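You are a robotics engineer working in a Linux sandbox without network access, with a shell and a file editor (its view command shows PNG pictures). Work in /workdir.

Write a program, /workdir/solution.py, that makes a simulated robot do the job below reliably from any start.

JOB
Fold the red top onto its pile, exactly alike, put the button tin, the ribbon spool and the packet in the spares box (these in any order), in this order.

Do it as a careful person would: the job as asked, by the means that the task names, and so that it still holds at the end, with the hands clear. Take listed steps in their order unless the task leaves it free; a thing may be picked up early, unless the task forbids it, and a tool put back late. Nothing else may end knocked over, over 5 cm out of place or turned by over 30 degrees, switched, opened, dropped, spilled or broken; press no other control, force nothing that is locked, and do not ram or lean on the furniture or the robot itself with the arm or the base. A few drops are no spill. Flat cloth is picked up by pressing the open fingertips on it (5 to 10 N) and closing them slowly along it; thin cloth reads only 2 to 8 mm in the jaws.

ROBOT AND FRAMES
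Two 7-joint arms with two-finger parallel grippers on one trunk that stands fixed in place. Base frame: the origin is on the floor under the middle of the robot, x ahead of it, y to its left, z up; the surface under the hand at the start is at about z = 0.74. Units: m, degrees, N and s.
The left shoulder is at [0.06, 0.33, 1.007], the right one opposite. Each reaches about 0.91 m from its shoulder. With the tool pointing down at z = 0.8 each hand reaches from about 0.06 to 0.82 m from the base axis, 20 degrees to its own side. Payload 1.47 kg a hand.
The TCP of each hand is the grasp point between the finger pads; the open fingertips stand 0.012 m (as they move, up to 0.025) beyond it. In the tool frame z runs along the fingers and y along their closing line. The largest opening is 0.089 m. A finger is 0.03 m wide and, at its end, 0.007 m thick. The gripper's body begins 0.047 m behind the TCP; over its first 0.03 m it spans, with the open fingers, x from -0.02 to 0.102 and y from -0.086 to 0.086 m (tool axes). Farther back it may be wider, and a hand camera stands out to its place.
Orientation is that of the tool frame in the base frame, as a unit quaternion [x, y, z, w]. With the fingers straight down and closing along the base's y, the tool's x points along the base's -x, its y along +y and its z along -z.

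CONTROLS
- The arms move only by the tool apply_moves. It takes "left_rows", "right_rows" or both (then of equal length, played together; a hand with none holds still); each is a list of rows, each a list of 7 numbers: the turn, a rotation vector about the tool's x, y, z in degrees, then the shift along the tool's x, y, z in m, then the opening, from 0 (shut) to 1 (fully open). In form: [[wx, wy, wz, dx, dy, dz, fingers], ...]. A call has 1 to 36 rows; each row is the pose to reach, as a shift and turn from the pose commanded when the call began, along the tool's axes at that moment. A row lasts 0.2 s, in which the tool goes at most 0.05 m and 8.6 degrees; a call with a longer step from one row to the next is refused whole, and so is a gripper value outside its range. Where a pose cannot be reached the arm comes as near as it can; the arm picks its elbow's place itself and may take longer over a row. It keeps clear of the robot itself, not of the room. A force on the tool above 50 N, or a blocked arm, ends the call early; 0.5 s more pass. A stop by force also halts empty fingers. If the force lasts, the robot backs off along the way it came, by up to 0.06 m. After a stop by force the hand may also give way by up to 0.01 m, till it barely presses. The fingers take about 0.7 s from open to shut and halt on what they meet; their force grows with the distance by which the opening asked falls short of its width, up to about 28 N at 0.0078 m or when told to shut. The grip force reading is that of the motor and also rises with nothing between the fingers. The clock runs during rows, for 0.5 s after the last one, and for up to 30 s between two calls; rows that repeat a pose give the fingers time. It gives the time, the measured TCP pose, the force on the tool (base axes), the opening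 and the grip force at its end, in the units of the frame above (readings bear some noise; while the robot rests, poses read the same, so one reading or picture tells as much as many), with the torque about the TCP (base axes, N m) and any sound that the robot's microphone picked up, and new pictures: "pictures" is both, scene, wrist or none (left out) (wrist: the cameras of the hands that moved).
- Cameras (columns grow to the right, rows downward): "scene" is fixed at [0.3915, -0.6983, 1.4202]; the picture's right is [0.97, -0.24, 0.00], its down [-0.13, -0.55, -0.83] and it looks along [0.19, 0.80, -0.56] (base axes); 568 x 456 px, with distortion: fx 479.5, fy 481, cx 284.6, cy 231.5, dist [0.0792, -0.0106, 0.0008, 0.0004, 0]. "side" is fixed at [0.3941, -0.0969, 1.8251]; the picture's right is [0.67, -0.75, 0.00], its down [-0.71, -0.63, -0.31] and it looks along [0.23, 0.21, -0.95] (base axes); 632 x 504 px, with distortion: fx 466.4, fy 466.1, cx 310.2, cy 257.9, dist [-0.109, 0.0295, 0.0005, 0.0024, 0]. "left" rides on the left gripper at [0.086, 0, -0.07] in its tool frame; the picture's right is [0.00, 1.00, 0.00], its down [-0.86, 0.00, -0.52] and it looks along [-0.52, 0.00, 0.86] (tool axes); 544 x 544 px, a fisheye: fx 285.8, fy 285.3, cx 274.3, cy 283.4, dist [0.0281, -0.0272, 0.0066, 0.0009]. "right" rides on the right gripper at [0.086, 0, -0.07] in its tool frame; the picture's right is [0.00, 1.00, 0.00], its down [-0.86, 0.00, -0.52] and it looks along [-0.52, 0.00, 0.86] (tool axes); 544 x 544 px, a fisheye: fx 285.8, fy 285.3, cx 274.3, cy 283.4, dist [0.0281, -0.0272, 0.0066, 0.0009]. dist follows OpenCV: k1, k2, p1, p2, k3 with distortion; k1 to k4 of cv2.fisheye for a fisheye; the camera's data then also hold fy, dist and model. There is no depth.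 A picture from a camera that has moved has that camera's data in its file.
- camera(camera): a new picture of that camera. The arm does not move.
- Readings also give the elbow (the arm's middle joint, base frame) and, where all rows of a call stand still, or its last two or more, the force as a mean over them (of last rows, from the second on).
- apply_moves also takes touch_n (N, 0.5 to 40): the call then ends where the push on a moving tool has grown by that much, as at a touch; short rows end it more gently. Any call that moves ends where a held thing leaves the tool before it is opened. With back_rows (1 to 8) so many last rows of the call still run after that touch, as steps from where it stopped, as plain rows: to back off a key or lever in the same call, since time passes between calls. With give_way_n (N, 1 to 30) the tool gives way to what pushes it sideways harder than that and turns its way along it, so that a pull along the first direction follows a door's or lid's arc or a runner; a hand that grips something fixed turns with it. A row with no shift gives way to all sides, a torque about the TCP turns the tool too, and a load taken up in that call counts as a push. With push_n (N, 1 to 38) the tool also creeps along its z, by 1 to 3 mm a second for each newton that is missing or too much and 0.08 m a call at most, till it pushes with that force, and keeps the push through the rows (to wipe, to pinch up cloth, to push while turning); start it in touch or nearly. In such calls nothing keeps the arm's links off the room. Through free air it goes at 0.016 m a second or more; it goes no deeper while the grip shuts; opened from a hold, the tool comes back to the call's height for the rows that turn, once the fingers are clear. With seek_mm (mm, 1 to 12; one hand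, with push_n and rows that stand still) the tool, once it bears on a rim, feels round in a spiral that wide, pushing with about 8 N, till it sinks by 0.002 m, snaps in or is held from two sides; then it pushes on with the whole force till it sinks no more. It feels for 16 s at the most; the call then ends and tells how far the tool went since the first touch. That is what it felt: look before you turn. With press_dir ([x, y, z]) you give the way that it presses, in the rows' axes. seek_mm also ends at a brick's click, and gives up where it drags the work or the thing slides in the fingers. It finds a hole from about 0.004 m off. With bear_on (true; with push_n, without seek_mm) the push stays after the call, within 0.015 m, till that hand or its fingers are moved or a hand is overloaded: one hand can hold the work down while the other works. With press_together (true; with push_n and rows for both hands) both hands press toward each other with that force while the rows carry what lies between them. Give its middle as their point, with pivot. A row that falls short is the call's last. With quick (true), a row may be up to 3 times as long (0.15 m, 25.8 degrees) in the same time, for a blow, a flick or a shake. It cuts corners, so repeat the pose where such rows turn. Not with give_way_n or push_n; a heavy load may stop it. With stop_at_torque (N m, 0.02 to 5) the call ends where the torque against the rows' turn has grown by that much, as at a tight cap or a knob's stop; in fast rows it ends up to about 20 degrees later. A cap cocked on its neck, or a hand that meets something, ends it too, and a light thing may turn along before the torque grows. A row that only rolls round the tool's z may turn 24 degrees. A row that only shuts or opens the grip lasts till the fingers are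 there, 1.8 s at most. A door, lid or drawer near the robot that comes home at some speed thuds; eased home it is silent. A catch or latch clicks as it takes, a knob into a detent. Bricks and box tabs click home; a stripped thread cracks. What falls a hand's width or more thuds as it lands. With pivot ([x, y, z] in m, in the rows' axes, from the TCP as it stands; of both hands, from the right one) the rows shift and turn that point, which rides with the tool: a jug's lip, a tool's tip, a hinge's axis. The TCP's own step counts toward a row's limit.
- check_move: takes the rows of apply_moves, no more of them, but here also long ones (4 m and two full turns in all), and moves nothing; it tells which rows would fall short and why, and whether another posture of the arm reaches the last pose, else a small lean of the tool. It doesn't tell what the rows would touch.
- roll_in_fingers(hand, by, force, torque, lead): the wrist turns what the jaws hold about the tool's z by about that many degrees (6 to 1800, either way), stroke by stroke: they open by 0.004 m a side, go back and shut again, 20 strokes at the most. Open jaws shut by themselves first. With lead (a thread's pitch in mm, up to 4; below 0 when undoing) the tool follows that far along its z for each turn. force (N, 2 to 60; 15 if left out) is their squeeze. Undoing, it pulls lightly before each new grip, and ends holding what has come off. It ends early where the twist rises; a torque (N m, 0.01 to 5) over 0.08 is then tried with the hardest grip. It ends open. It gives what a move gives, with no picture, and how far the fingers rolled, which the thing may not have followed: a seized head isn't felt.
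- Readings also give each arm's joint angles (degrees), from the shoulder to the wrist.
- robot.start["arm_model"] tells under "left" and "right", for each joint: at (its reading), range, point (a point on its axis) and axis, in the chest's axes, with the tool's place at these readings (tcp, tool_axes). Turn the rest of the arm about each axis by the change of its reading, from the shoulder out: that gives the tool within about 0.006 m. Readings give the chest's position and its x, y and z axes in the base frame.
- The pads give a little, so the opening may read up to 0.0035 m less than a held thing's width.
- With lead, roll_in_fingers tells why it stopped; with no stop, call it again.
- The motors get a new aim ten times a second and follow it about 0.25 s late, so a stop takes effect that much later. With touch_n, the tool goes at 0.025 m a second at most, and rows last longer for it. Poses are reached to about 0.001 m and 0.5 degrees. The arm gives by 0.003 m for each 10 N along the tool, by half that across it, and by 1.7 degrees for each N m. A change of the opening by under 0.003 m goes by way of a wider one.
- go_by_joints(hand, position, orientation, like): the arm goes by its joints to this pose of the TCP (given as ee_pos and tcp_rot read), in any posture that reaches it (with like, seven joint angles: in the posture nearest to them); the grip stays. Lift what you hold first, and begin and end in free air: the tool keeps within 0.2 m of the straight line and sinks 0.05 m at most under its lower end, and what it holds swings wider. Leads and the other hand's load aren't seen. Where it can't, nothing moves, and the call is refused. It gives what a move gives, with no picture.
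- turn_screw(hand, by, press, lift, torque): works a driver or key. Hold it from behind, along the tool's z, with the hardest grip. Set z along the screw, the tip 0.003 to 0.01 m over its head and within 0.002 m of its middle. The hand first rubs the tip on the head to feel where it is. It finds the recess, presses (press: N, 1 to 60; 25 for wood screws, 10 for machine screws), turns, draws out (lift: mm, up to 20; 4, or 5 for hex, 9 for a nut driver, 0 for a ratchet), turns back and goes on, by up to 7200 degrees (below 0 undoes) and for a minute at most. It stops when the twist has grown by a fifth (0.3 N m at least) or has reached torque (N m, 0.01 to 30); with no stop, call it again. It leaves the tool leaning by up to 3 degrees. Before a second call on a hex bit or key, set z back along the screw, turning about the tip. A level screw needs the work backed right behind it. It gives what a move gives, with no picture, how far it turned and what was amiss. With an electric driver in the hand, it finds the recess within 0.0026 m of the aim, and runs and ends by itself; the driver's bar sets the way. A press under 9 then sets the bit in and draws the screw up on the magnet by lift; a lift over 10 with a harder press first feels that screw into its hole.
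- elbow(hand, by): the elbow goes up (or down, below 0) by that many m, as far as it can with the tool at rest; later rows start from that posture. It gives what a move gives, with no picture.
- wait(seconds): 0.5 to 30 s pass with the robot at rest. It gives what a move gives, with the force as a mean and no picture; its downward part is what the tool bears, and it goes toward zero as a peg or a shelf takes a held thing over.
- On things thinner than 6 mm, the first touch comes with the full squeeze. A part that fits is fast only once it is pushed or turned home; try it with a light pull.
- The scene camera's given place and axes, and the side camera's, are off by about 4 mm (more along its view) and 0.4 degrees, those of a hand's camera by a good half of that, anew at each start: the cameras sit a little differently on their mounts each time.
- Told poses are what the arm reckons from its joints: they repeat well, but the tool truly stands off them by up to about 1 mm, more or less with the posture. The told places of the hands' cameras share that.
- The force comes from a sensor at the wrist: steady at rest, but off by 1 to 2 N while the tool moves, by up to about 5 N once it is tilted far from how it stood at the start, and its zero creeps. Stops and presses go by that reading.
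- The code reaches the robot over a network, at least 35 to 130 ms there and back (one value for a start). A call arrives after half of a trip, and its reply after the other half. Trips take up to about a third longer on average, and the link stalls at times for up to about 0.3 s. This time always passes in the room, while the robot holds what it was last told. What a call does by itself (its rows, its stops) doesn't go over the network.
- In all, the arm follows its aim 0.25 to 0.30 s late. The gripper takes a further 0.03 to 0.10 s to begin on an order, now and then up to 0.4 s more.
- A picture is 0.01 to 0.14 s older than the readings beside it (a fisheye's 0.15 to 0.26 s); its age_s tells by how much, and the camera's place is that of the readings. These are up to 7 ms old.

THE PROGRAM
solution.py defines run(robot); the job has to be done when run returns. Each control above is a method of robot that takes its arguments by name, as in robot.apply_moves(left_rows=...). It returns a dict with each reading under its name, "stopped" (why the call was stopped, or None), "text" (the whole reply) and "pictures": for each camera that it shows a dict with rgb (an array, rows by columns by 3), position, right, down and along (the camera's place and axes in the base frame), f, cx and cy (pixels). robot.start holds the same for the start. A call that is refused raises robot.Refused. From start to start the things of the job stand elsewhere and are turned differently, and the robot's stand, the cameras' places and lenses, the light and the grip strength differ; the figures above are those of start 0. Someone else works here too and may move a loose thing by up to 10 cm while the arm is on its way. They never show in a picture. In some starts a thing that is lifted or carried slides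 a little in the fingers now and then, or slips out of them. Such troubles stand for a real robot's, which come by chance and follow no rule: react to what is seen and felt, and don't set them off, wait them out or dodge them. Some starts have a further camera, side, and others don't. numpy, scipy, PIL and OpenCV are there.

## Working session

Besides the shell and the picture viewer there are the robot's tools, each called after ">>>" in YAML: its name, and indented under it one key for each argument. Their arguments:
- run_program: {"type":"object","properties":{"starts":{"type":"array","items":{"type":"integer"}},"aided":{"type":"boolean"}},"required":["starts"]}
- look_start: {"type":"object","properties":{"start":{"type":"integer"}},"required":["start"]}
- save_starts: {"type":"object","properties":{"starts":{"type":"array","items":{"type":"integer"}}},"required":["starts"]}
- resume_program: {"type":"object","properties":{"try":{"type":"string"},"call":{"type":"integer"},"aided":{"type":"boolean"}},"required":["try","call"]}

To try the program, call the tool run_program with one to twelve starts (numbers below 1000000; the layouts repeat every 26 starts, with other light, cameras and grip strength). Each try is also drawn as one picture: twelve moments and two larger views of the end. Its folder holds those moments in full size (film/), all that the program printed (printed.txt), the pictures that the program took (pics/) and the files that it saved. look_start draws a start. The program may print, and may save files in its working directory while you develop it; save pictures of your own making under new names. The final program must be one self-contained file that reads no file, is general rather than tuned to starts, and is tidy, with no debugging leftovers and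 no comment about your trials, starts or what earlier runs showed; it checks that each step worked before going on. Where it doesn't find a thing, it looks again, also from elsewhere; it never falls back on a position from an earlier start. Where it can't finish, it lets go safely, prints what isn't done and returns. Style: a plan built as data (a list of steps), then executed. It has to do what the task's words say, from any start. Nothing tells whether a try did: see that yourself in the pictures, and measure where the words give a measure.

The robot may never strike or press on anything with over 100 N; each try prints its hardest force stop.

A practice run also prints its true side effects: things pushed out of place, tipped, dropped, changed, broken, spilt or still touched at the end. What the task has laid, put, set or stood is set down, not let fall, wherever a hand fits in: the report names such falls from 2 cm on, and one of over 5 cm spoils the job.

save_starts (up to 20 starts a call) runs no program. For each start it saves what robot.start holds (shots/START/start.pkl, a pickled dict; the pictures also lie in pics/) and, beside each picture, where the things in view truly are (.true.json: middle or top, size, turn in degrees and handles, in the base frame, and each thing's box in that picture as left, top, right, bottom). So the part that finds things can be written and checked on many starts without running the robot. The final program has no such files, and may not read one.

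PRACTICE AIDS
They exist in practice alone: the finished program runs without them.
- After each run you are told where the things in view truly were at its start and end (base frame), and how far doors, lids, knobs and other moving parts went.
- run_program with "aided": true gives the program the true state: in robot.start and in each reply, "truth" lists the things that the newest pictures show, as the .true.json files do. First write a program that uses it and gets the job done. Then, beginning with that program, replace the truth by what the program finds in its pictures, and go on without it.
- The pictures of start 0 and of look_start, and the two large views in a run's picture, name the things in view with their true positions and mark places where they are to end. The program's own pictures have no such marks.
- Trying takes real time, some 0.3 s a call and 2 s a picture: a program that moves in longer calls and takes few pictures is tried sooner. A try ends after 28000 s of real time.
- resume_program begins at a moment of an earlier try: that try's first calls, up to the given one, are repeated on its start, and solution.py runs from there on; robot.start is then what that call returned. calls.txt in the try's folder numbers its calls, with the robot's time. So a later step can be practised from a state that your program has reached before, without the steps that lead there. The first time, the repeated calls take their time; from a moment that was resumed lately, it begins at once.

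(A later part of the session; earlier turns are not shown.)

>>> run_program:
  starts: [2,3,4,5,6,10,11,12,14,15,17,19]
  aided: true

```text
start 2: the program ran to its end; ended at 59 s after 28 calls; force stops 0; side effects: none; picture: runs/015_start2/film.png
truly, at the start (base frame, m): red top middle [0.399, 0.162, 0.772], its own corners (two of the hem, then the upper outer ends) [[0.384, 0.084, 0.741], [0.393, 0.156, 0.741], [0.506, 0.186, 0.741], [0.311, 0.128, 0.741]], the middle of its top edge [0.441, 0.238, 0.745], 20% lying open; button tin middle [0.512, -0.096, 0.756], turned 56.0 degrees; spares box top [0.61, -0.34, 0.753], turned -90.0 degrees; ribbon spool middle [0.675, -0.186, 0.761], turned -38.0 degrees; packet middle [0.596, -0.166, 0.759], turned -106.0 degrees; folded red top middle [0.353, -0.352, 0.801], turned -92.0 degrees; folded red top middle [0.359, -0.347, 0.78], turned -90.0 degrees; folded red top middle [0.353, -0.356, 0.759], turned -93.0 degrees; order board middle [0.353, -0.351, 0.744], turned -92.0 degrees; spares box middle [0.61, -0.34, 0.766], turned -90.0 degrees
truly, at the end (base frame, m): red top middle [0.434, 0.224, 0.745], its own corners (two of the hem, then the upper outer ends) [[0.67, 0.356, 0.753], [0.633, 0.059, 0.742], [0.324, 0.009, 0.75], [0.35, 0.467, 0.755]], the middle of its top edge [0.261, 0.235, 0.742], 92% lying open; button tin middle [0.512, -0.096, 0.756], turned 56.0 degrees; spares box top [0.61, -0.34, 0.753], turned -90.0 degrees; ribbon spool middle [0.675, -0.186, 0.761], turned -38.0 degrees; packet middle [0.596, -0.166, 0.759], turned -106.0 degrees; folded red top middle [0.353, -0.352, 0.801], turned -92.0 degrees; folded red top middle [0.359, -0.347, 0.78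], turned -90.0 degrees; folded red top middle [0.353, -0.356, 0.759], turned -93.0 degrees; order board middle [0.353, -0.351, 0.744], turned -92.0 degrees; spares box middle [0.61, -0.34, 0.766], turned -90.0 degrees; spares board middle [0.61, -0.26, 0.744], turned -90.0 degrees

start 3: the program ran to its end; ended at 60 s after 27 calls; force stops 0; side effects: none; picture: runs/015_start3/film.png
truly, at the start (base frame, m): red top middle [0.403, 0.052, 0.772], its own corners (two of the hem, then the upper outer ends) [[0.409, -0.027, 0.741], [0.399, 0.045, 0.741], [0.5, 0.103, 0.741], [0.327, -0.005, 0.741]], the middle of its top edge [0.423, 0.136, 0.745], 21% lying open; button tin middle [0.667, -0.219, 0.759], turned -37.0 degrees; spares box top [0.61, -0.34, 0.753], turned -90.0 degrees; ribbon spool middle [0.515, -0.117, 0.758], turned 86.0 degrees; packet middle [0.58, -0.212, 0.759], turned -164.0 degrees; folded red top middle [0.368, -0.356, 0.801], turned -90.0 degrees; folded red top middle [0.375, -0.351, 0.78], turned -89.0 degrees; folded red top middle [0.368, -0.359, 0.759], turned -92.0 degrees; order board middle [0.368, -0.356, 0.744], turned -90.0 degrees; spares box middle [0.61, -0.34, 0.766], turned -90.0 degrees
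truly, at the end (base frame, m): red top middle [0.434, 0.224, 0.746], its own corners (two of the hem, then the upper outer ends) [[0.642, 0.349, 0.742], [0.62, 0.076, 0.742], [0.403, 0.094, 0.76], [0.375, 0.44, 0.764]], the middle of its top edge [0.355, 0.228, 0.756], 75% lying open; button tin middle [0.667, -0.219, 0.759], turned -37.0 degrees; spares box top [0.61, -0.34, 0.753], turned -90.0 degrees; ribbon spool middle [0.515, -0.117, 0.758], turned 86.0 degrees; packet middle [0.58, -0.212, 0.759], turned -164.0 degrees; folded red top middle [0.368, -0.356, 0.801], turned -90.0 degrees; folded red top middle [0.375, -0.351, 0.78], turned -89.0 degrees; folded red top middle [0.368, -0.359, 0.759], turned -92.0 degrees; order board middle [0.368, -0.356, 0.744], turned -90.0 degrees; spares box middle [0.61, -0.34, 0.766], turned -90.0 degrees; spares board middle [0.61, -0.26, 0.744], turned -90.0 degrees

start 4: the program ran to its end; ended at 61 s after 27 calls; force stops 0; side effects: none; picture: runs/015_start4/film.png
truly, at the start (base frame, m): red top middle [0.48, -0.005, 0.772], its own corners (two of the hem, then the upper outer ends) [[0.484, -0.084, 0.741], [0.476, -0.012, 0.741], [0.578, 0.044, 0.741], [0.403, -0.06, 0.741]], the middle of its top edge [0.502, 0.079, 0.745], 21% lying open; button tin middle [0.6, -0.132, 0.75], turned -13.0 degrees; spares box top [0.655, -0.413, 0.753], turned 175.0 degrees; ribbon spool middle [0.701, -0.123, 0.752], turned -156.0 degrees; packet middle [0.667, -0.253, 0.759], turned 128.0 degrees; folded red top middle [0.365, -0.411, 0.801], turned -88.0 degrees; folded red top middle [0.373, -0.404, 0.78], turned -87.0 degrees; folded red top middle [0.367, -0.412, 0.759], turned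 -90.0 degrees; spares board middle [0.61, -0.36, 0.744], turned -90.0 degrees; order board middle [0.365, -0.41, 0.744], turned -88.0 degrees; spares box middle [0.655, -0.413, 0.766], turned 175.0 degrees
truly, at the end (base frame, m): red top middle [0.423, 0.142, 0.744], its own corners (two of the hem, then the upper outer ends) [[0.652, 0.279, 0.744], [0.631, -0.006, 0.741], [0.32, -0.066, 0.747], [0.357, 0.366, 0.752]], the middle of its top edge [0.237, 0.156, 0.742], 91% lying open; button tin middle [0.6, -0.132, 0.75], turned -13.0 degrees; spares box top [0.655, -0.413, 0.753], turned 175.0 degrees; ribbon spool middle [0.701, -0.123, 0.752], turned -156.0 degrees; packet middle [0.667, -0.253, 0.759], turned 128.0 degrees; folded red top middle [0.365, -0.411, 0.801], turned -88.0 degrees; folded red top middle [0.373, -0.404, 0.78], turned -87.0 degrees; folded red top middle [0.367, -0.412, 0.759], turned -90.0 degrees; order board middle [0.365, -0.41, 0.744], turned -88.0 degrees; spares board middle [0.61, -0.36, 0.744], turned -90.0 degrees; spares box middle [0.655, -0.413, 0.766], turned 175.0 degrees

start 5: the program ran to its end; ended at 53 s after 25 calls; force stops 0; side effects: none; picture: runs/015_start5/film.png
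truly, at the start (base frame, m): red top middle [0.401, 0.075, 0.772], its own corners (two of the hem, then the upper outer ends) [[0.414, -0.003, 0.741], [0.398, 0.068, 0.741], [0.495, 0.134, 0.741], [0.33, 0.013, 0.741]], the middle of its top edge [0.416, 0.161, 0.745], 21% lying open; button tin middle [0.549, -0.124, 0.758], turned -154.0 degrees; spares box top [0.628, -0.364, 0.753], turned -84.0 degrees; ribbon spool middle [0.599, -0.239, 0.761], turned -65.0 degrees; packet middle [0.743, -0.17, 0.75], turned 86.0 degrees; folded red top middle [0.351, -0.345, 0.801], turned -91.0 degrees; folded red top middle [0.357, -0.34, 0.78], turned -90.0 degrees; folded red top middle [0.351, -0.348, 0.759], turned -93.0 degrees; order board middle [0.351, -0.344, 0.744], turned -91.0 degrees; spares board middle [0.621, -0.285, 0.744], turned -84.0 degrees; spares box middle [0.628, -0.364, 0.766], turned -84.0 degrees
truly, at the end (base frame, m): red top middle [0.344, 0.242, 0.748], its own corners (two of the hem, then the upper outer ends) [[0.539, 0.36, 0.744], [0.511, 0.08, 0.742], [0.317, 0.059, 0.743], [0.358, 0.451, 0.75]], the middle of its top edge [0.278, 0.255, 0.752], 68% lying open; button tin middle [0.549, -0.124, 0.758], turned -154.0 degrees; spares box top [0.628, -0.364, 0.753], turned -84.0 degrees; ribbon spool middle [0.599, -0.239, 0.761], turned -65.0 degrees; packet middle [0.743, -0.17, 0.75], turned 86.0 degrees; folded red top middle [0.351, -0.345, 0.801], turned -91.0 degrees; folded red top middle [0.357, -0.34, 0.78], turned -90.0 degrees; folded red top middle [0.351, -0.348, 0.759], turned -93.0 degrees; order board middle [0.351, -0.344, 0.744], turned -91.0 degrees; spares box middle [0.628, -0.364, 0.766], turned -84.0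 degrees; spares board middle [0.621, -0.285, 0.744], turned -84.0 degrees

start 6: the program ran to its end; ended at 56 s after 26 calls; force stops 0; side effects: none; picture: runs/015_start6/film.png
truly, at the start (base frame, m): red top middle [0.425, 0.044, 0.772], its own corners (two of the hem, then the upper outer ends) [[0.419, -0.035, 0.741], [0.421, 0.038, 0.741], [0.529, 0.08, 0.741], [0.342, 0.0, 0.741]], the middle of its top edge [0.458, 0.124, 0.745], 21% lying open; button tin middle [0.618, -0.281, 0.759], turned 31.0 degrees; spares box top [0.661, -0.4, 0.753], turned 88.0 degrees; ribbon spool middle [0.723, -0.142, 0.752], turned 128.0 degrees; packet middle [0.76, -0.267, 0.75], turned 53.0 degrees; spares board middle [0.61, -0.36, 0.744], turned -90.0 degrees; spares box middle [0.661, -0.4, 0.766], turned 88.0 degrees; folded red top middle [0.356, -0.426, 0.801], turned -89.0 degrees; folded red top middle [0.364, -0.419, 0.78], turned -88.0 degrees; folded red top middle [0.356, -0.428, 0.759], turned -90.0 degrees; order board middle [0.356, -0.425, 0.744], turned -89.0 degrees
truly, at the end (base frame, m): red top middle [0.263, 0.146, 0.749], its own corners (two of the hem, then the upper outer ends) [[0.413, 0.296, 0.742], [0.416, -0.014, 0.745], [0.225, -0.07, 0.743], [0.232, 0.363, 0.741]], the middle of its top edge [0.276, 0.15, 0.757], 57% lying open; button tin middle [0.618, -0.281, 0.759], turned 31.0 degrees; spares box top [0.661, -0.4, 0.753], turned 88.0 degrees; ribbon spool middle [0.723, -0.142, 0.752], turned 128.0 degrees; packet middle [0.76, -0.267, 0.75], turned 53.0 degrees; folded red top middle [0.356, -0.426, 0.801], turned -89.0 degrees; folded red top middle [0.364, -0.419, 0.78], turned -88.0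 degrees; folded red top middle [0.356, -0.428, 0.759], turned -90.0 degrees; order board middle [0.356, -0.425, 0.744], turned -89.0 degrees; spares board middle [0.61, -0.36, 0.744], turned -90.0 degrees; spares box middle [0.661, -0.4, 0.766], turned 88.0 degrees

start 10: the program ran to its end; ended at 72 s after 31 calls; force stops 0; side effects: none; picture: runs/015_start10/film.png
truly, at the start (base frame, m): red top middle [0.393, 0.055, 0.772], its own corners (two of the hem, then the upper outer ends) [[0.41, -0.023, 0.741], [0.391, 0.047, 0.741], [0.483, 0.119, 0.741], [0.326, -0.012, 0.741]], the middle of its top edge [0.402, 0.141, 0.745], 21% lying open; button tin middle [0.756, -0.261, 0.75], turned 8.0 degrees; spares box top [0.604, -0.26, 0.753], turned 179.0 degrees; ribbon spool middle [0.753, -0.165, 0.752], turned -160.0 degrees; packet middle [0.58, -0.105, 0.759], turned -120.0 degrees; folded red top middle [0.357, -0.333, 0.801], turned -95.0 degrees; folded red top middle [0.363, -0.331, 0.78], turned -94.0 degrees; folded red top middle [0.356, -0.339, 0.759], turned -97.0 degrees; order board middle [0.357, -0.332, 0.744], turned -95.0 degrees
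truly, at the end (base frame, m): red top middle [0.413, 0.211, 0.746], its own corners (two of the hem, then the upper outer ends) [[0.606, 0.341, 0.745], [0.611, 0.069, 0.744], [0.353, 0.032, 0.756], [0.344, 0.409, 0.744]], the middle of its top edge [0.32, 0.227, 0.77], 74% lying open; button tin middle [0.756, -0.261, 0.75], turned 8.0 degrees; spares box top [0.604, -0.26, 0.753], turned 179.0 degrees; ribbon spool middle [0.753, -0.165, 0.752], turned -160.0 degrees; packet middle [0.58, -0.105, 0.759], turned -120.0 degrees; folded red top middle [0.357, -0.333, 0.801], turned -95.0 degrees; folded red top middle [0.363, -0.331, 0.78], turned -94.0 degrees; folded red top middle [0.356, -0.339, 0.759], turned -97.0 degrees; order board middle [0.357, -0.332, 0.744], turned -95.0 degrees; spares box middle [0.604, -0.26, 0.766], turned 179.0 degrees; spares board middle [0.613, -0.255, 0.744], turned -89.0 degrees

start 11: the program ran to its end; ended at 63 s after 25 calls; force stops 0; side effects: none; picture: runs/015_start11/film.png
truly, at the start (base frame, m): red top middle [0.49, 0.163, 0.772], its own corners (two of the hem, then the upper outer ends) [[0.486, 0.084, 0.741], [0.486, 0.157, 0.741], [0.594, 0.201, 0.741], [0.407, 0.117, 0.741]], the middle of its top edge [0.522, 0.244, 0.745], 20% lying open; button tin middle [0.698, -0.075, 0.757], turned -163.0 degrees; spares box top [0.74, -0.319, 0.753], turned -85.0 degrees; ribbon spool middle [0.752, -0.17, 0.761], turned 153.0 degrees; packet middle [0.625, -0.097, 0.757], turned 168.0 degrees; folded red top middle [0.468, -0.305, 0.801], turned -89.0 degrees; folded red top middle [0.476, -0.298, 0.78], turned -88.0 degrees
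truly, at the end (base frame, m): red top middle [0.506, 0.243, 0.751], its own corners (two of the hem, then the upper outer ends) [[0.268, 0.319, 0.735], [0.482, 0.147, 0.745], [0.719, 0.084, 0.752], [0.455, 0.349, 0.748]], the middle of its top edge [0.647, 0.278, 0.741], 59% lying open; button tin middle [0.698, -0.075, 0.757], turned -163.0 degrees; spares box top [0.74, -0.319, 0.753], turned -85.0 degrees; ribbon spool middle [0.752, -0.17, 0.761], turned 153.0 degrees; packet middle [0.625, -0.097, 0.757], turned 168.0 degrees; folded red top middle [0.468, -0.305, 0.801], turned -89.0 degrees; folded red top middle [0.476, -0.298, 0.78], turned -88.0 degrees; folded red top middle [0.468, -0.306, 0.759], turned -90.0 degrees; order board middle [0.467, -0.304, 0.744], turned -89.0 degrees; spares box middle [0.74, -0.319, 0.766], turned -85.0 degrees; spares board middle [0.732, -0.239, 0.744], turned -85.0 degrees

start 12: the program ran to its end; ended at 58 s after 26 calls; force stops 0; side effects: none; picture: runs/015_start12/film.png
truly, at the start (base frame, m): red top middle [0.397, -0.05, 0.772], its own corners (two of the hem, then the upper outer ends) [[0.397, -0.13, 0.741], [0.393, -0.057, 0.741], [0.498, -0.007, 0.741], [0.317, -0.101, 0.741]], the middle of its top edge [0.424, 0.032, 0.745], 20% lying open; button tin middle [0.62, -0.125, 0.75], turned 67.0 degrees; spares box top [0.615, -0.456, 0.753], turned -98.0 degrees; ribbon spool middle [0.713, -0.136, 0.752], turned 157.0 degrees; packet middle [0.663, -0.331, 0.759], turned -99.0 degrees; folded red top middle [0.354, -0.428, 0.801], turned -91.0 degrees; folded red top middle [0.361, -0.423, 0.78], turned -90.0 degrees; folded red top middle [0.354, -0.431, 0.759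], turned -92.0 degrees; order board middle [0.354, -0.427, 0.744], turned -91.0 degrees; spares board middle [0.626, -0.376, 0.744], turned -98.0 degrees; spares box middle [0.615, -0.456, 0.766], turned -98.0 degrees
truly, at the end (base frame, m): red top middle [0.47, 0.122, 0.747], its own corners (two of the hem, then the upper outer ends) [[0.695, 0.227, 0.748], [0.666, -0.04, 0.747], [0.371, -0.061, 0.747], [0.429, 0.294, 0.752]], the middle of its top edge [0.272, 0.148, 0.742], 85% lying open; button tin middle [0.62, -0.125, 0.75], turned 67.0 degrees; spares box top [0.615, -0.456, 0.753], turned -98.0 degrees; ribbon spool middle [0.713, -0.136, 0.752], turned 157.0 degrees; packet middle [0.663, -0.331, 0.759], turned -99.0 degrees; folded red top middle [0.354, -0.428, 0.801], turned -91.0 degrees; folded red top middle [0.361, -0.423, 0.78], turned -90.0 degrees; folded red top middle [0.354, -0.431, 0.759], turned -92.0 degrees; order board middle [0.354, -0.427, 0.744], turned -91.0 degrees; spares board middle [0.626, -0.376, 0.744], turned -98.0 degrees; spares box middle [0.615, -0.456, 0.766], turned -98.0 degrees

start 14: the program ran to its end; ended at 61 s after 26 calls; force stops 0; side effects: none; picture: runs/015_start14/film.png
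truly, at the start (base frame, m): red top middle [0.418, 0.098, 0.772], its own corners (two of the hem, then the upper outer ends) [[0.413, 0.019, 0.741], [0.414, 0.092, 0.741], [0.522, 0.135, 0.741], [0.335, 0.053, 0.741]], the middle of its top edge [0.45, 0.179, 0.745], 21% lying open; button tin middle [0.569, -0.209, 0.759], turned 163.0 degrees; spares box top [0.631, -0.403, 0.753], turned -89.0 degrees; ribbon spool middle [0.597, -0.077, 0.752], turned 104.0 degrees; packet middle [0.759, -0.215, 0.75], turned 28.0 degrees; folded red top middle [0.36, -0.397, 0.801], turned -85.0 degrees; folded red top middle [0.367, -0.387, 0.78], turned -84.0 degrees; folded red top middle [0.362, -0.395, 0.759], turned -86.0 degrees; order board middle [0.36, -0.396, 0.744], turned -85.0 degrees
truly, at the end (base frame, m): red top middle [0.431, 0.193, 0.746], its own corners (two of the hem, then the upper outer ends) [[0.634, 0.373, 0.748], [0.655, 0.069, 0.754], [0.385, -0.017, 0.753], [0.327, 0.373, 0.741]], the middle of its top edge [0.234, 0.169, 0.742], 89% lying open; button tin middle [0.569, -0.209, 0.759], turned 163.0 degrees; spares box top [0.631, -0.403, 0.753], turned -89.0 degrees; ribbon spool middle [0.597, -0.077, 0.752], turned 104.0 degrees; packet middle [0.759, -0.215, 0.75], turned 28.0 degrees; folded red top middle [0.36, -0.397, 0.801], turned -85.0 degrees; folded red top middle [0.367, -0.387, 0.78], turned -84.0 degrees; folded red top middle [0.362, -0.395, 0.759], turned -86.0 degrees; order board middle [0.36, -0.396, 0.744], turned -85.0 degrees; spares board middle [0.629, -0.323, 0.744], turned -89.0 degrees; spares box middle [0.631, -0.403, 0.766], turned -89.0 degrees

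start 15: the program ran to its end; ended at 61 s after 27 calls; force stops 0; side effects: none; picture: runs/015_start15/film.png
truly, at the start (base frame, m): red top middle [0.424, -0.046, 0.772], its own corners (two of the hem, then the upper outer ends) [[0.436, -0.124, 0.741], [0.421, -0.053, 0.741], [0.518, 0.012, 0.741], [0.353, -0.107, 0.741]], the middle of its top edge [0.439, 0.039, 0.745], 21% lying open; button tin middle [0.762, -0.271, 0.755], turned 85.0 degrees; spares box top [0.66, -0.44, 0.753], turned -90.0 degrees; ribbon spool middle [0.731, -0.153, 0.752], turned 163.0 degrees; packet middle [0.612, -0.211, 0.759], turned 99.0 degrees; folded red top middle [0.407, -0.38, 0.801], turned -96.0 degrees; folded red top middle [0.413, -0.379, 0.78], turned -95.0 degrees; folded red top middle [0.407, -0.387, 0.759], turned -97.0 degrees
truly, at the end (base frame, m): red top middle [0.467, 0.128, 0.746], its own corners (two of the hem, then the upper outer ends) [[0.699, 0.24, 0.742], [0.668, -0.031, 0.742], [0.345, -0.067, 0.748], [0.418, 0.313, 0.75]], the middle of its top edge [0.269, 0.151, 0.742], 89% lying open; button tin middle [0.762, -0.271, 0.755], turned 85.0 degrees; spares box top [0.66, -0.44, 0.753], turned -90.0 degrees; ribbon spool middle [0.731, -0.153, 0.752], turned 163.0 degrees; packet middle [0.612, -0.211, 0.759], turned 99.0 degrees; folded red top middle [0.407, -0.38, 0.801], turned -96.0 degrees; folded red top middle [0.413, -0.379, 0.78], turned -95.0 degrees; folded red top middle [0.407, -0.387, 0.759], turned -97.0 degrees; order board middle [0.407, -0.379, 0.744], turned -96.0 degrees; spares board middle [0.66, -0.36, 0.744], turned -90.0 degrees; spares box middle [0.66, -0.44, 0.766], turned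 -90.0 degrees

start 17: the program ran to its end; ended at 47 s after 22 calls; force stops 0; side effects: none; picture: runs/015_start17/film.png
truly, at the start (base frame, m): red top middle [0.414, -0.004, 0.772], its own corners (two of the hem, then the upper outer ends) [[0.426, -0.082, 0.741], [0.411, -0.011, 0.741], [0.508, 0.054, 0.741], [0.343, -0.065, 0.741]], the middle of its top edge [0.43, 0.081, 0.745], 21% lying open; button tin middle [0.739, -0.281, 0.75], turned -126.0 degrees; spares box top [0.61, -0.39, 0.753], turned -90.0 degrees; ribbon spool middle [0.691, -0.072, 0.752], turned 60.0 degrees; packet middle [0.663, -0.268, 0.759], turned 173.0 degrees; folded red top middle [0.356, -0.35, 0.801], turned -96.0 degrees; folded red top middle [0.362, -0.349, 0.78], turned -95.0 degrees; folded red top middle [0.355, -0.357, 0.759], turned -98.0 degrees; order board middle [0.356, -0.349, 0.744], turned -97.0 degrees; spares board middle [0.61, -0.31, 0.744], turned -90.0 degrees; spares box middle [0.61, -0.39, 0.766], turned -90.0 degrees
truly, at the end (base frame, m): red top middle [0.493, 0.178, 0.746], its own corners (two of the hem, then the upper outer ends) [[0.691, 0.314, 0.751], [0.653, 0.02, 0.742], [0.418, -0.025, 0.751], [0.431, 0.404, 0.742]], the middle of its top edge [0.519, 0.186, 0.746], 67% lying open; button tin middle [0.739, -0.281, 0.75], turned -126.0 degrees; spares box top [0.61, -0.39, 0.753], turned -90.0 degrees; ribbon spool middle [0.691, -0.072, 0.752], turned 60.0 degrees; packet middle [0.663, -0.268, 0.759], turned 173.0 degrees; spares board middle [0.61, -0.31, 0.744], turned -90.0 degrees
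failed

start 19: the program ran to its end; ended at 58 s after 27 calls; force stops 0; side effects: none; picture: runs/015_start19/film.png
truly, at the start (base frame, m): red top middle [0.398, 0.151, 0.772], its own corners (two of the hem, then the upper outer ends) [[0.375, 0.075, 0.741], [0.392, 0.146, 0.741], [0.508, 0.163, 0.741], [0.307, 0.126, 0.741]], the middle of its top edge [0.448, 0.222, 0.745], 20% lying open; button tin middle [0.665, -0.097, 0.759], turned -19.0 degrees; spares box top [0.612, -0.332, 0.753], turned -91.0 degrees; ribbon spool middle [0.763, -0.2, 0.752], turned -177.0 degrees; packet middle [0.648, -0.212, 0.759], turned -152.0 degrees; folded red top middle [0.366, -0.332, 0.801], turned -87.0 degrees; folded red top middle [0.373, -0.324, 0.78], turned -86.0 degrees; folded red top middle [0.368, -0.333, 0.759], turned -89.0 degrees
truly, at the end (base frame, m): red top middle [0.42, 0.212, 0.746], its own corners (two of the hem, then the upper outer ends) [[0.639, 0.341, 0.742], [0.629, 0.049, 0.742], [0.344, 0.027, 0.758], [0.367, 0.422, 0.751]], the middle of its top edge [0.294, 0.223, 0.751], 83% lying open; button tin middle [0.665, -0.097, 0.759], turned -19.0 degrees; spares box top [0.612, -0.332, 0.753], turned -91.0 degrees; ribbon spool middle [0.763, -0.2, 0.752], turned -177.0 degrees; packet middle [0.648, -0.212, 0.759], turned -152.0 degrees; folded red top middle [0.366, -0.332, 0.801], turned -87.0 degrees; folded red top middle [0.373, -0.324, 0.78], turned -86.0 degrees; folded red top middle [0.368, -0.333, 0.759], turned -89.0 degrees; order board middle [0.365, -0.331, 0.744], turned -88.0 degrees; spares box middle [0.612, -0.332, 0.766], turned -91.0 degrees; spares board middle [0.613, -0.252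, 0.744], turned -91.0 degrees
```

```bash
cd /workdir/dev; ls; ls ../runs | tail -30; W=300 python show.py 015 1,2
```

```text
a.png
b.png
c1_base.py
c1b_things.py
c2_cloth.py
c3_spares.py
crop.py
e1.py
e10.py
e11.py
e12.py
e2.py
e3.py
e4.py
e5.py
e6.py
e7.py
e8.py
e9.py
fake.py
fin.py
geo.py
hook.py
keys.py
kin.py
lib.py
log.txt
mk.sh
mont.py
ov.py
piles.py
show.py
t_col.py
t_heap.py
t_pile.py
t_things.py
x1.py
013_start10
013_start19
013_start2
013_start3
013_start5
013_start6
014_start10
014_start12
014_start14
014_start18
014_start19
014_start2
014_start22
014_start3
014_start4
014_start5
014_start6
014_start8
015_start10
015_start11
015_start12
015_start14
015_start15
015_start17
015_start19
015_start2
015_start3
015_start4
015_start5
015_start6
```

```bash
cd /workdir/dev; cat c1_base.py
```

```text
"""Fold the red top onto its pile, then put the three spares into the spares box."""
import math

import cv2
import numpy as np
from scipy import ndimage
from scipy.spatial.transform import Rotation

TABLE = 0.74
HANDS = ("left", "right")
SIDE = {"left": 1, "right": -1}
SHOULDER = {hand: np.array([0.06, 0.33 * side, 1.007]) for hand, side in SIDE.items()}
JAW = 0.089  # largest opening
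TIP = 0.024  # the shut fingertips stand this far beyond the TCP
KEEP = math.nan  # in a waypoint: leave this number as it is


class Trouble(Exception):
    """A step did not go as planned."""


class Slipped(Trouble):
    """What was held has left the fingers."""


# ---------------------------------------------------------------- geometry

def unit(degrees):
    return np.array([math.cos(math.radians(degrees)), math.sin(math.radians(degrees))])


def heading(vector):
    return math.degrees(math.atan2(vector[1], vector[0]))


def length(vector):
    return float(np.linalg.norm(vector))


def wrap(degrees, period=360):
    return (degrees + period / 2) % period - period / 2


def pose(xy=(KEEP, KEEP), z=KEEP, yaw=KEEP, lean=(KEEP, KEEP), grip=KEEP):
    """A hand's pose: fingertip place, turn about the vertical, lean of the fingers, opening.

    At yaw 180 the fingers close along y and the camera is on the far side.
    The lean is a horizontal vector, in degrees, toward which the fingers point.
    """
    return np.array([*xy, z, yaw, *lean, grip], float)


def rotation(state):
    tilt = Rotation.from_rotvec([state[5], -state[4], 0], degrees=True)
    return tilt * Rotation.from_euler("z", state[3], degrees=True) * Rotation.from_quat([0, 1, 0, 0])


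def tcp(state):
    return state[:3] - rotation(state).apply([0, 0, TIP])


def clearance(state):
    """How far the lowest corner of the fingertips lies under the pose's point."""
    half = state[6] * JAW / 2
    short = 0.054 - math.sqrt(0.055 ** 2 - (half - 0.009) ** 2)
    corners = [[a * 0.011, b * (half + 0.004), -short] for a in (-1, 1) for b in (-1, 1)]
    return -rotation(state).apply(corners)[:, 2].min()


def stretch(hand, state):
    """Distance from the shoulder to the wrist that a pose needs."""
    along = rotation(state).apply([0, 0, 1])
    arm = tcp(state) - 0.247 * along - SHOULDER[hand]
    return math.hypot(arm @ along, length(arm - (arm @ along) * along) - 0.076)


def reach(hand, xy, z, yaw, lean=(0, 0), grip=KEEP, level=False):
    """That pose, leaning as much more as the arm needs; level keeps both fingertips at one height."""
    out = unit(heading(xy - SHOULDER[hand][:2]))
    way = unit(yaw) * np.sign(unit(yaw) @ out) if level else out

    def leaning(more):
        return pose(xy, z, yaw, lean + more * way, grip)

    def strain(more):
        return more + 3000 * max(0, stretch(hand, leaning(more)) - 0.625)

    state = leaning(min(range(0, 26 if level else 42, 2), key=strain) if strain(0) > 0 else 0)
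    state[:2] -= out * max(0, stretch(hand, state) - 0.63) * 1.1
    return state


# ---------------------------------------------------------------- moving

class Arms:
    """Moves both hands through waypoints given in the base frame."""

    def __init__(self, robot):
        self.robot = robot
        self.reading = robot.start
        self.state = {}
        for hand in HANDS:
            width = self.width(hand)
            self.state[hand] = pose(grip=min(1.0, width / JAW) if width > 0.015 else 0.0)
            self.measure(hand)

    def width(self, hand):
        return self.reading[hand + "_gripper_width"]

    def force(self, hand):
        return np.array(self.reading[hand + "_wrist_force"])

    def measure(self, hand):
        turn = Rotation.from_quat(self.reading[hand + "_tcp_rot"])
        along = turn.apply([0, 0, 1])
        place = self.reading[hand + "_ee_pos"] + TIP * along
        lean = math.degrees(math.acos(min(1.0, -along[2]))) * unit(heading(along))
        yaw = -(rotation(pose(yaw=0, lean=lean)).inv() * turn).as_rotvec(degrees=True)[2]
        about = heading(place - SHOULDER[hand]) + 180 + SIDE[hand] * self.reading[hand + "_joint angles"][6]
        self.state[hand] = pose(place[:2], place[2], about + wrap(yaw - about), lean, self.state[hand][6])

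    def rows(self, hand, track):
        origin, back = tcp(self.state[hand]), rotation(self.state[hand]).inv()
        return [np.r_[(back * rotation(state)).as_rotvec(degrees=True), back.apply(tcp(state) - origin),
                      np.clip(state[6], 0, 1)].tolist() for state in track]

    def tracks(self, waypoints, speed):
        now = {hand: self.state[hand] for hand in HANDS if any(hand in point for point in waypoints)}
        tracks = {hand: [] for hand in now}
        for point in waypoints:
            steps = {hand: np.nan_to_num(point.get(hand, pose()) - now[hand]) for hand in now}
            count = point.get("rows", 1)
            for step in steps.values():
                turn = math.hypot(abs(step[3]) + 0.4 * length(step[4:6]), length(step[4:6]))
                count = max(count, math.ceil(length(step[:3]) / (0.2 * point.get("speed", speed))), math.ceil(turn / 8))
            for hand, step in steps.items():
                tracks[hand] += [now[hand] + step * (i + 1) / count for i in range(count)]
                now[hand] = tracks[hand][-1]
        return tracks

    def move(self, *waypoints, speed=0.22, **options):
        """Each waypoint maps hands to poses; "rows" and "speed" in it slow that stretch down."""
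        tracks = self.tracks(waypoints, speed)
        for first in range(0, max(map(len, tracks.values())), 36):
            part = {hand: track[first:first + 36] for hand, track in tracks.items()}
            rows = {hand + "_rows": self.rows(hand, track) for hand, track in part.items()}
            self.reading = self.robot.apply_moves(**rows, **options)
            stopped = self.reading["stopped"]
            missed = max(length(tcp(track[-1]) - self.reading[hand + "_ee_pos"]) for hand, track in part.items())
            for hand, track in part.items():
                self.state[hand] = track[-1].copy()
                if stopped or missed > 0.012 or "push_n" in options:
                    self.measure(hand)
            if stopped and "left the tool" in stopped:
                raise Slipped(stopped)
            if "touch_n" in options and stopped:
                return
            if stopped or (missed > 0.012 and "push_n" not in options):
                raise Trouble(stopped or "a hand fell short of its pose")

    def settle(self, hand, goal):
        """Go to a pose in free air by the joints, which also brings the elbow back upright."""
        side, bearing = SIDE[hand], heading(goal[:2] - SHOULDER[hand][:2])
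        try:
            self.reading = self.robot.go_by_joints(
                hand=hand, position=tcp(goal).tolist(), orientation=rotation(goal).as_quat().tolist(),
                like=[-side * bearing, -10, 0, 110, 0, 80, side * (goal[3] - 180 - bearing)])
            self.measure(hand)
        except self.robot.Refused:
            self.move({hand: goal})

    def rise(self, z):
        low = {hand: reach(hand, state[:2], z, state[3], state[4:6]) for hand, state in self.state.items() if state[2] < z}
        if low:
            self.move(low)

    def touch(self, hand, slow_from, lowest):
        """Go down till the hand meets something; tells the height of its fingertips then."""
        self.move({hand: pose(z=slow_from), "speed": 0.025}, {hand: pose(z=lowest), "speed": 0.01}, touch_n=3)
        return self.state[hand][2] - clearance(self.state[hand])

    def picture(self, hand):
        return self.robot.camera(camera=hand)["pictures"][hand]

    def look(self, hand, xy, z=1.13):
        """A picture from above a place, with the other hand out of the way."""
        goals = {arm: parked(arm) for arm in HANDS if arm != hand} | {hand: reach(hand, xy, z, 180, grip=1)}
        self.rise(0.9)
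        for arm, goal in goals.items():
            if abs(self.reading[arm + "_joint angles"][2]) > 40:
                self.settle(arm, goal)
        self.move(goals, {hand: pose()})
        return self.picture(hand)


def parked(hand):
    return pose((0.44, 0.3 * SIDE[hand]), 1.05, 180, (0, 0), 1)


# ---------------------------------------------------------------- seeing

def project(picture, points):
    """Pixel places of base-frame points; far outside the picture where they aren't in view."""
    rays = np.asarray(points, float) - picture["position"]
    x, y, z = (rays @ np.asarray(picture[axis]) for axis in ("right", "down", "along"))
    radius = np.hypot(x, y) + 1e-12
    angle = np.arctan2(radius, z)
    scale = angle * np.polyval([*picture["dist"][3::-1], 1], angle ** 2) / radius
    pixels = np.stack([picture["f"] * scale * x + picture["cx"], picture["fy"] * scale * y + picture["cy"]], -1)
    return np.where(angle[..., None] < 1.2, pixels, -99).astype(np.float32)


def sample(picture, xy, z):
    """The picture's colours at a grid of places on the level z."""
    pixels = project(picture, np.dstack([xy, np.broadcast_to(z, xy.shape[:2])]))
    return cv2.remap(picture["rgb"].astype(np.float32), pixels[..., 0], pixels[..., 1], cv2.INTER_LINEAR)


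def grid(x_range, y_range, step):
    return np.dstack(np.meshgrid(np.arange(*x_range, step), np.arange(*y_range, step), indexing="ij"))


def table_colour(picture):
    colours = sample(picture, grid((0.3, 0.95), (-0.6, 0.42), 0.01), TABLE).reshape(-1, 3)
    colours = colours[colours.min(1) > 0]
    return np.median(colours[colours[:, 1] >= np.median(colours[:, 1])], axis=0)


def tints(picture, xy, z):
    """Colours as shares of the table's, which takes out the light and the camera's cast."""
    return sample(picture, xy, z) / table_colour(picture)


def red_patches(picture, z=TABLE + 0.004, x_range=(0.1, 0.96), y_range=(-0.65, 0.68), step=0.002):
    """The places covered by each piece of red cloth, as it would lie on the level z; largest first."""
    xy = grid(x_range, y_range, step)
    red, green, blue = np.moveaxis(cv2.GaussianBlur(tints(picture, xy, z), (0, 0), 0.7), -1, 0)
    mask = (red > 1.5 * green + 0.02) & (blue > 0.97 * green)
    labels, count = ndimage.label(ndimage.binary_opening(ndimage.binary_fill_holes(mask)))
    patches = [xy[labels == label] for label in range(1, count + 1)]
    return sorted((patch for patch in patches if len(patch) * step ** 2 > 0.008), key=len, reverse=True)


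def farthest(points, way):
    """The point that lies farthest in a direction."""
    reach_out = points @ way
    return points[reach_out > reach_out.max() - 0.002].mean(0)


def table_edges(picture):
    """The table's near edge (x) and its left edge (y)."""
    xy = grid((0.1, 0.75), (0.0, 0.75), 0.003)
    light = tints(picture, xy, TABLE)[..., 1]
    along = np.percentile(light[:, :130], 85, axis=1)
    across = np.median(light[80:], axis=0)
    near = np.argmax(along[3:90] - along[:87]) + 2
    left = np.argmax(across[120:-3] - across[123:]) + 121
    return xy[near, 0, 0], xy[0, left, 1]


def heap_ends(patch):
    """The two places of a heap that lie farthest apart, the nearer one first."""
    hull = cv2.convexHull(patch.astype(np.float32))[:, 0].astype(float)
    spans = np.linalg.norm(hull[:, None] - hull, axis=2)
    ends = sorted(hull[list(np.unravel_index(spans.argmax(), spans.shape))], key=lambda end: end[0])
    return ends
```

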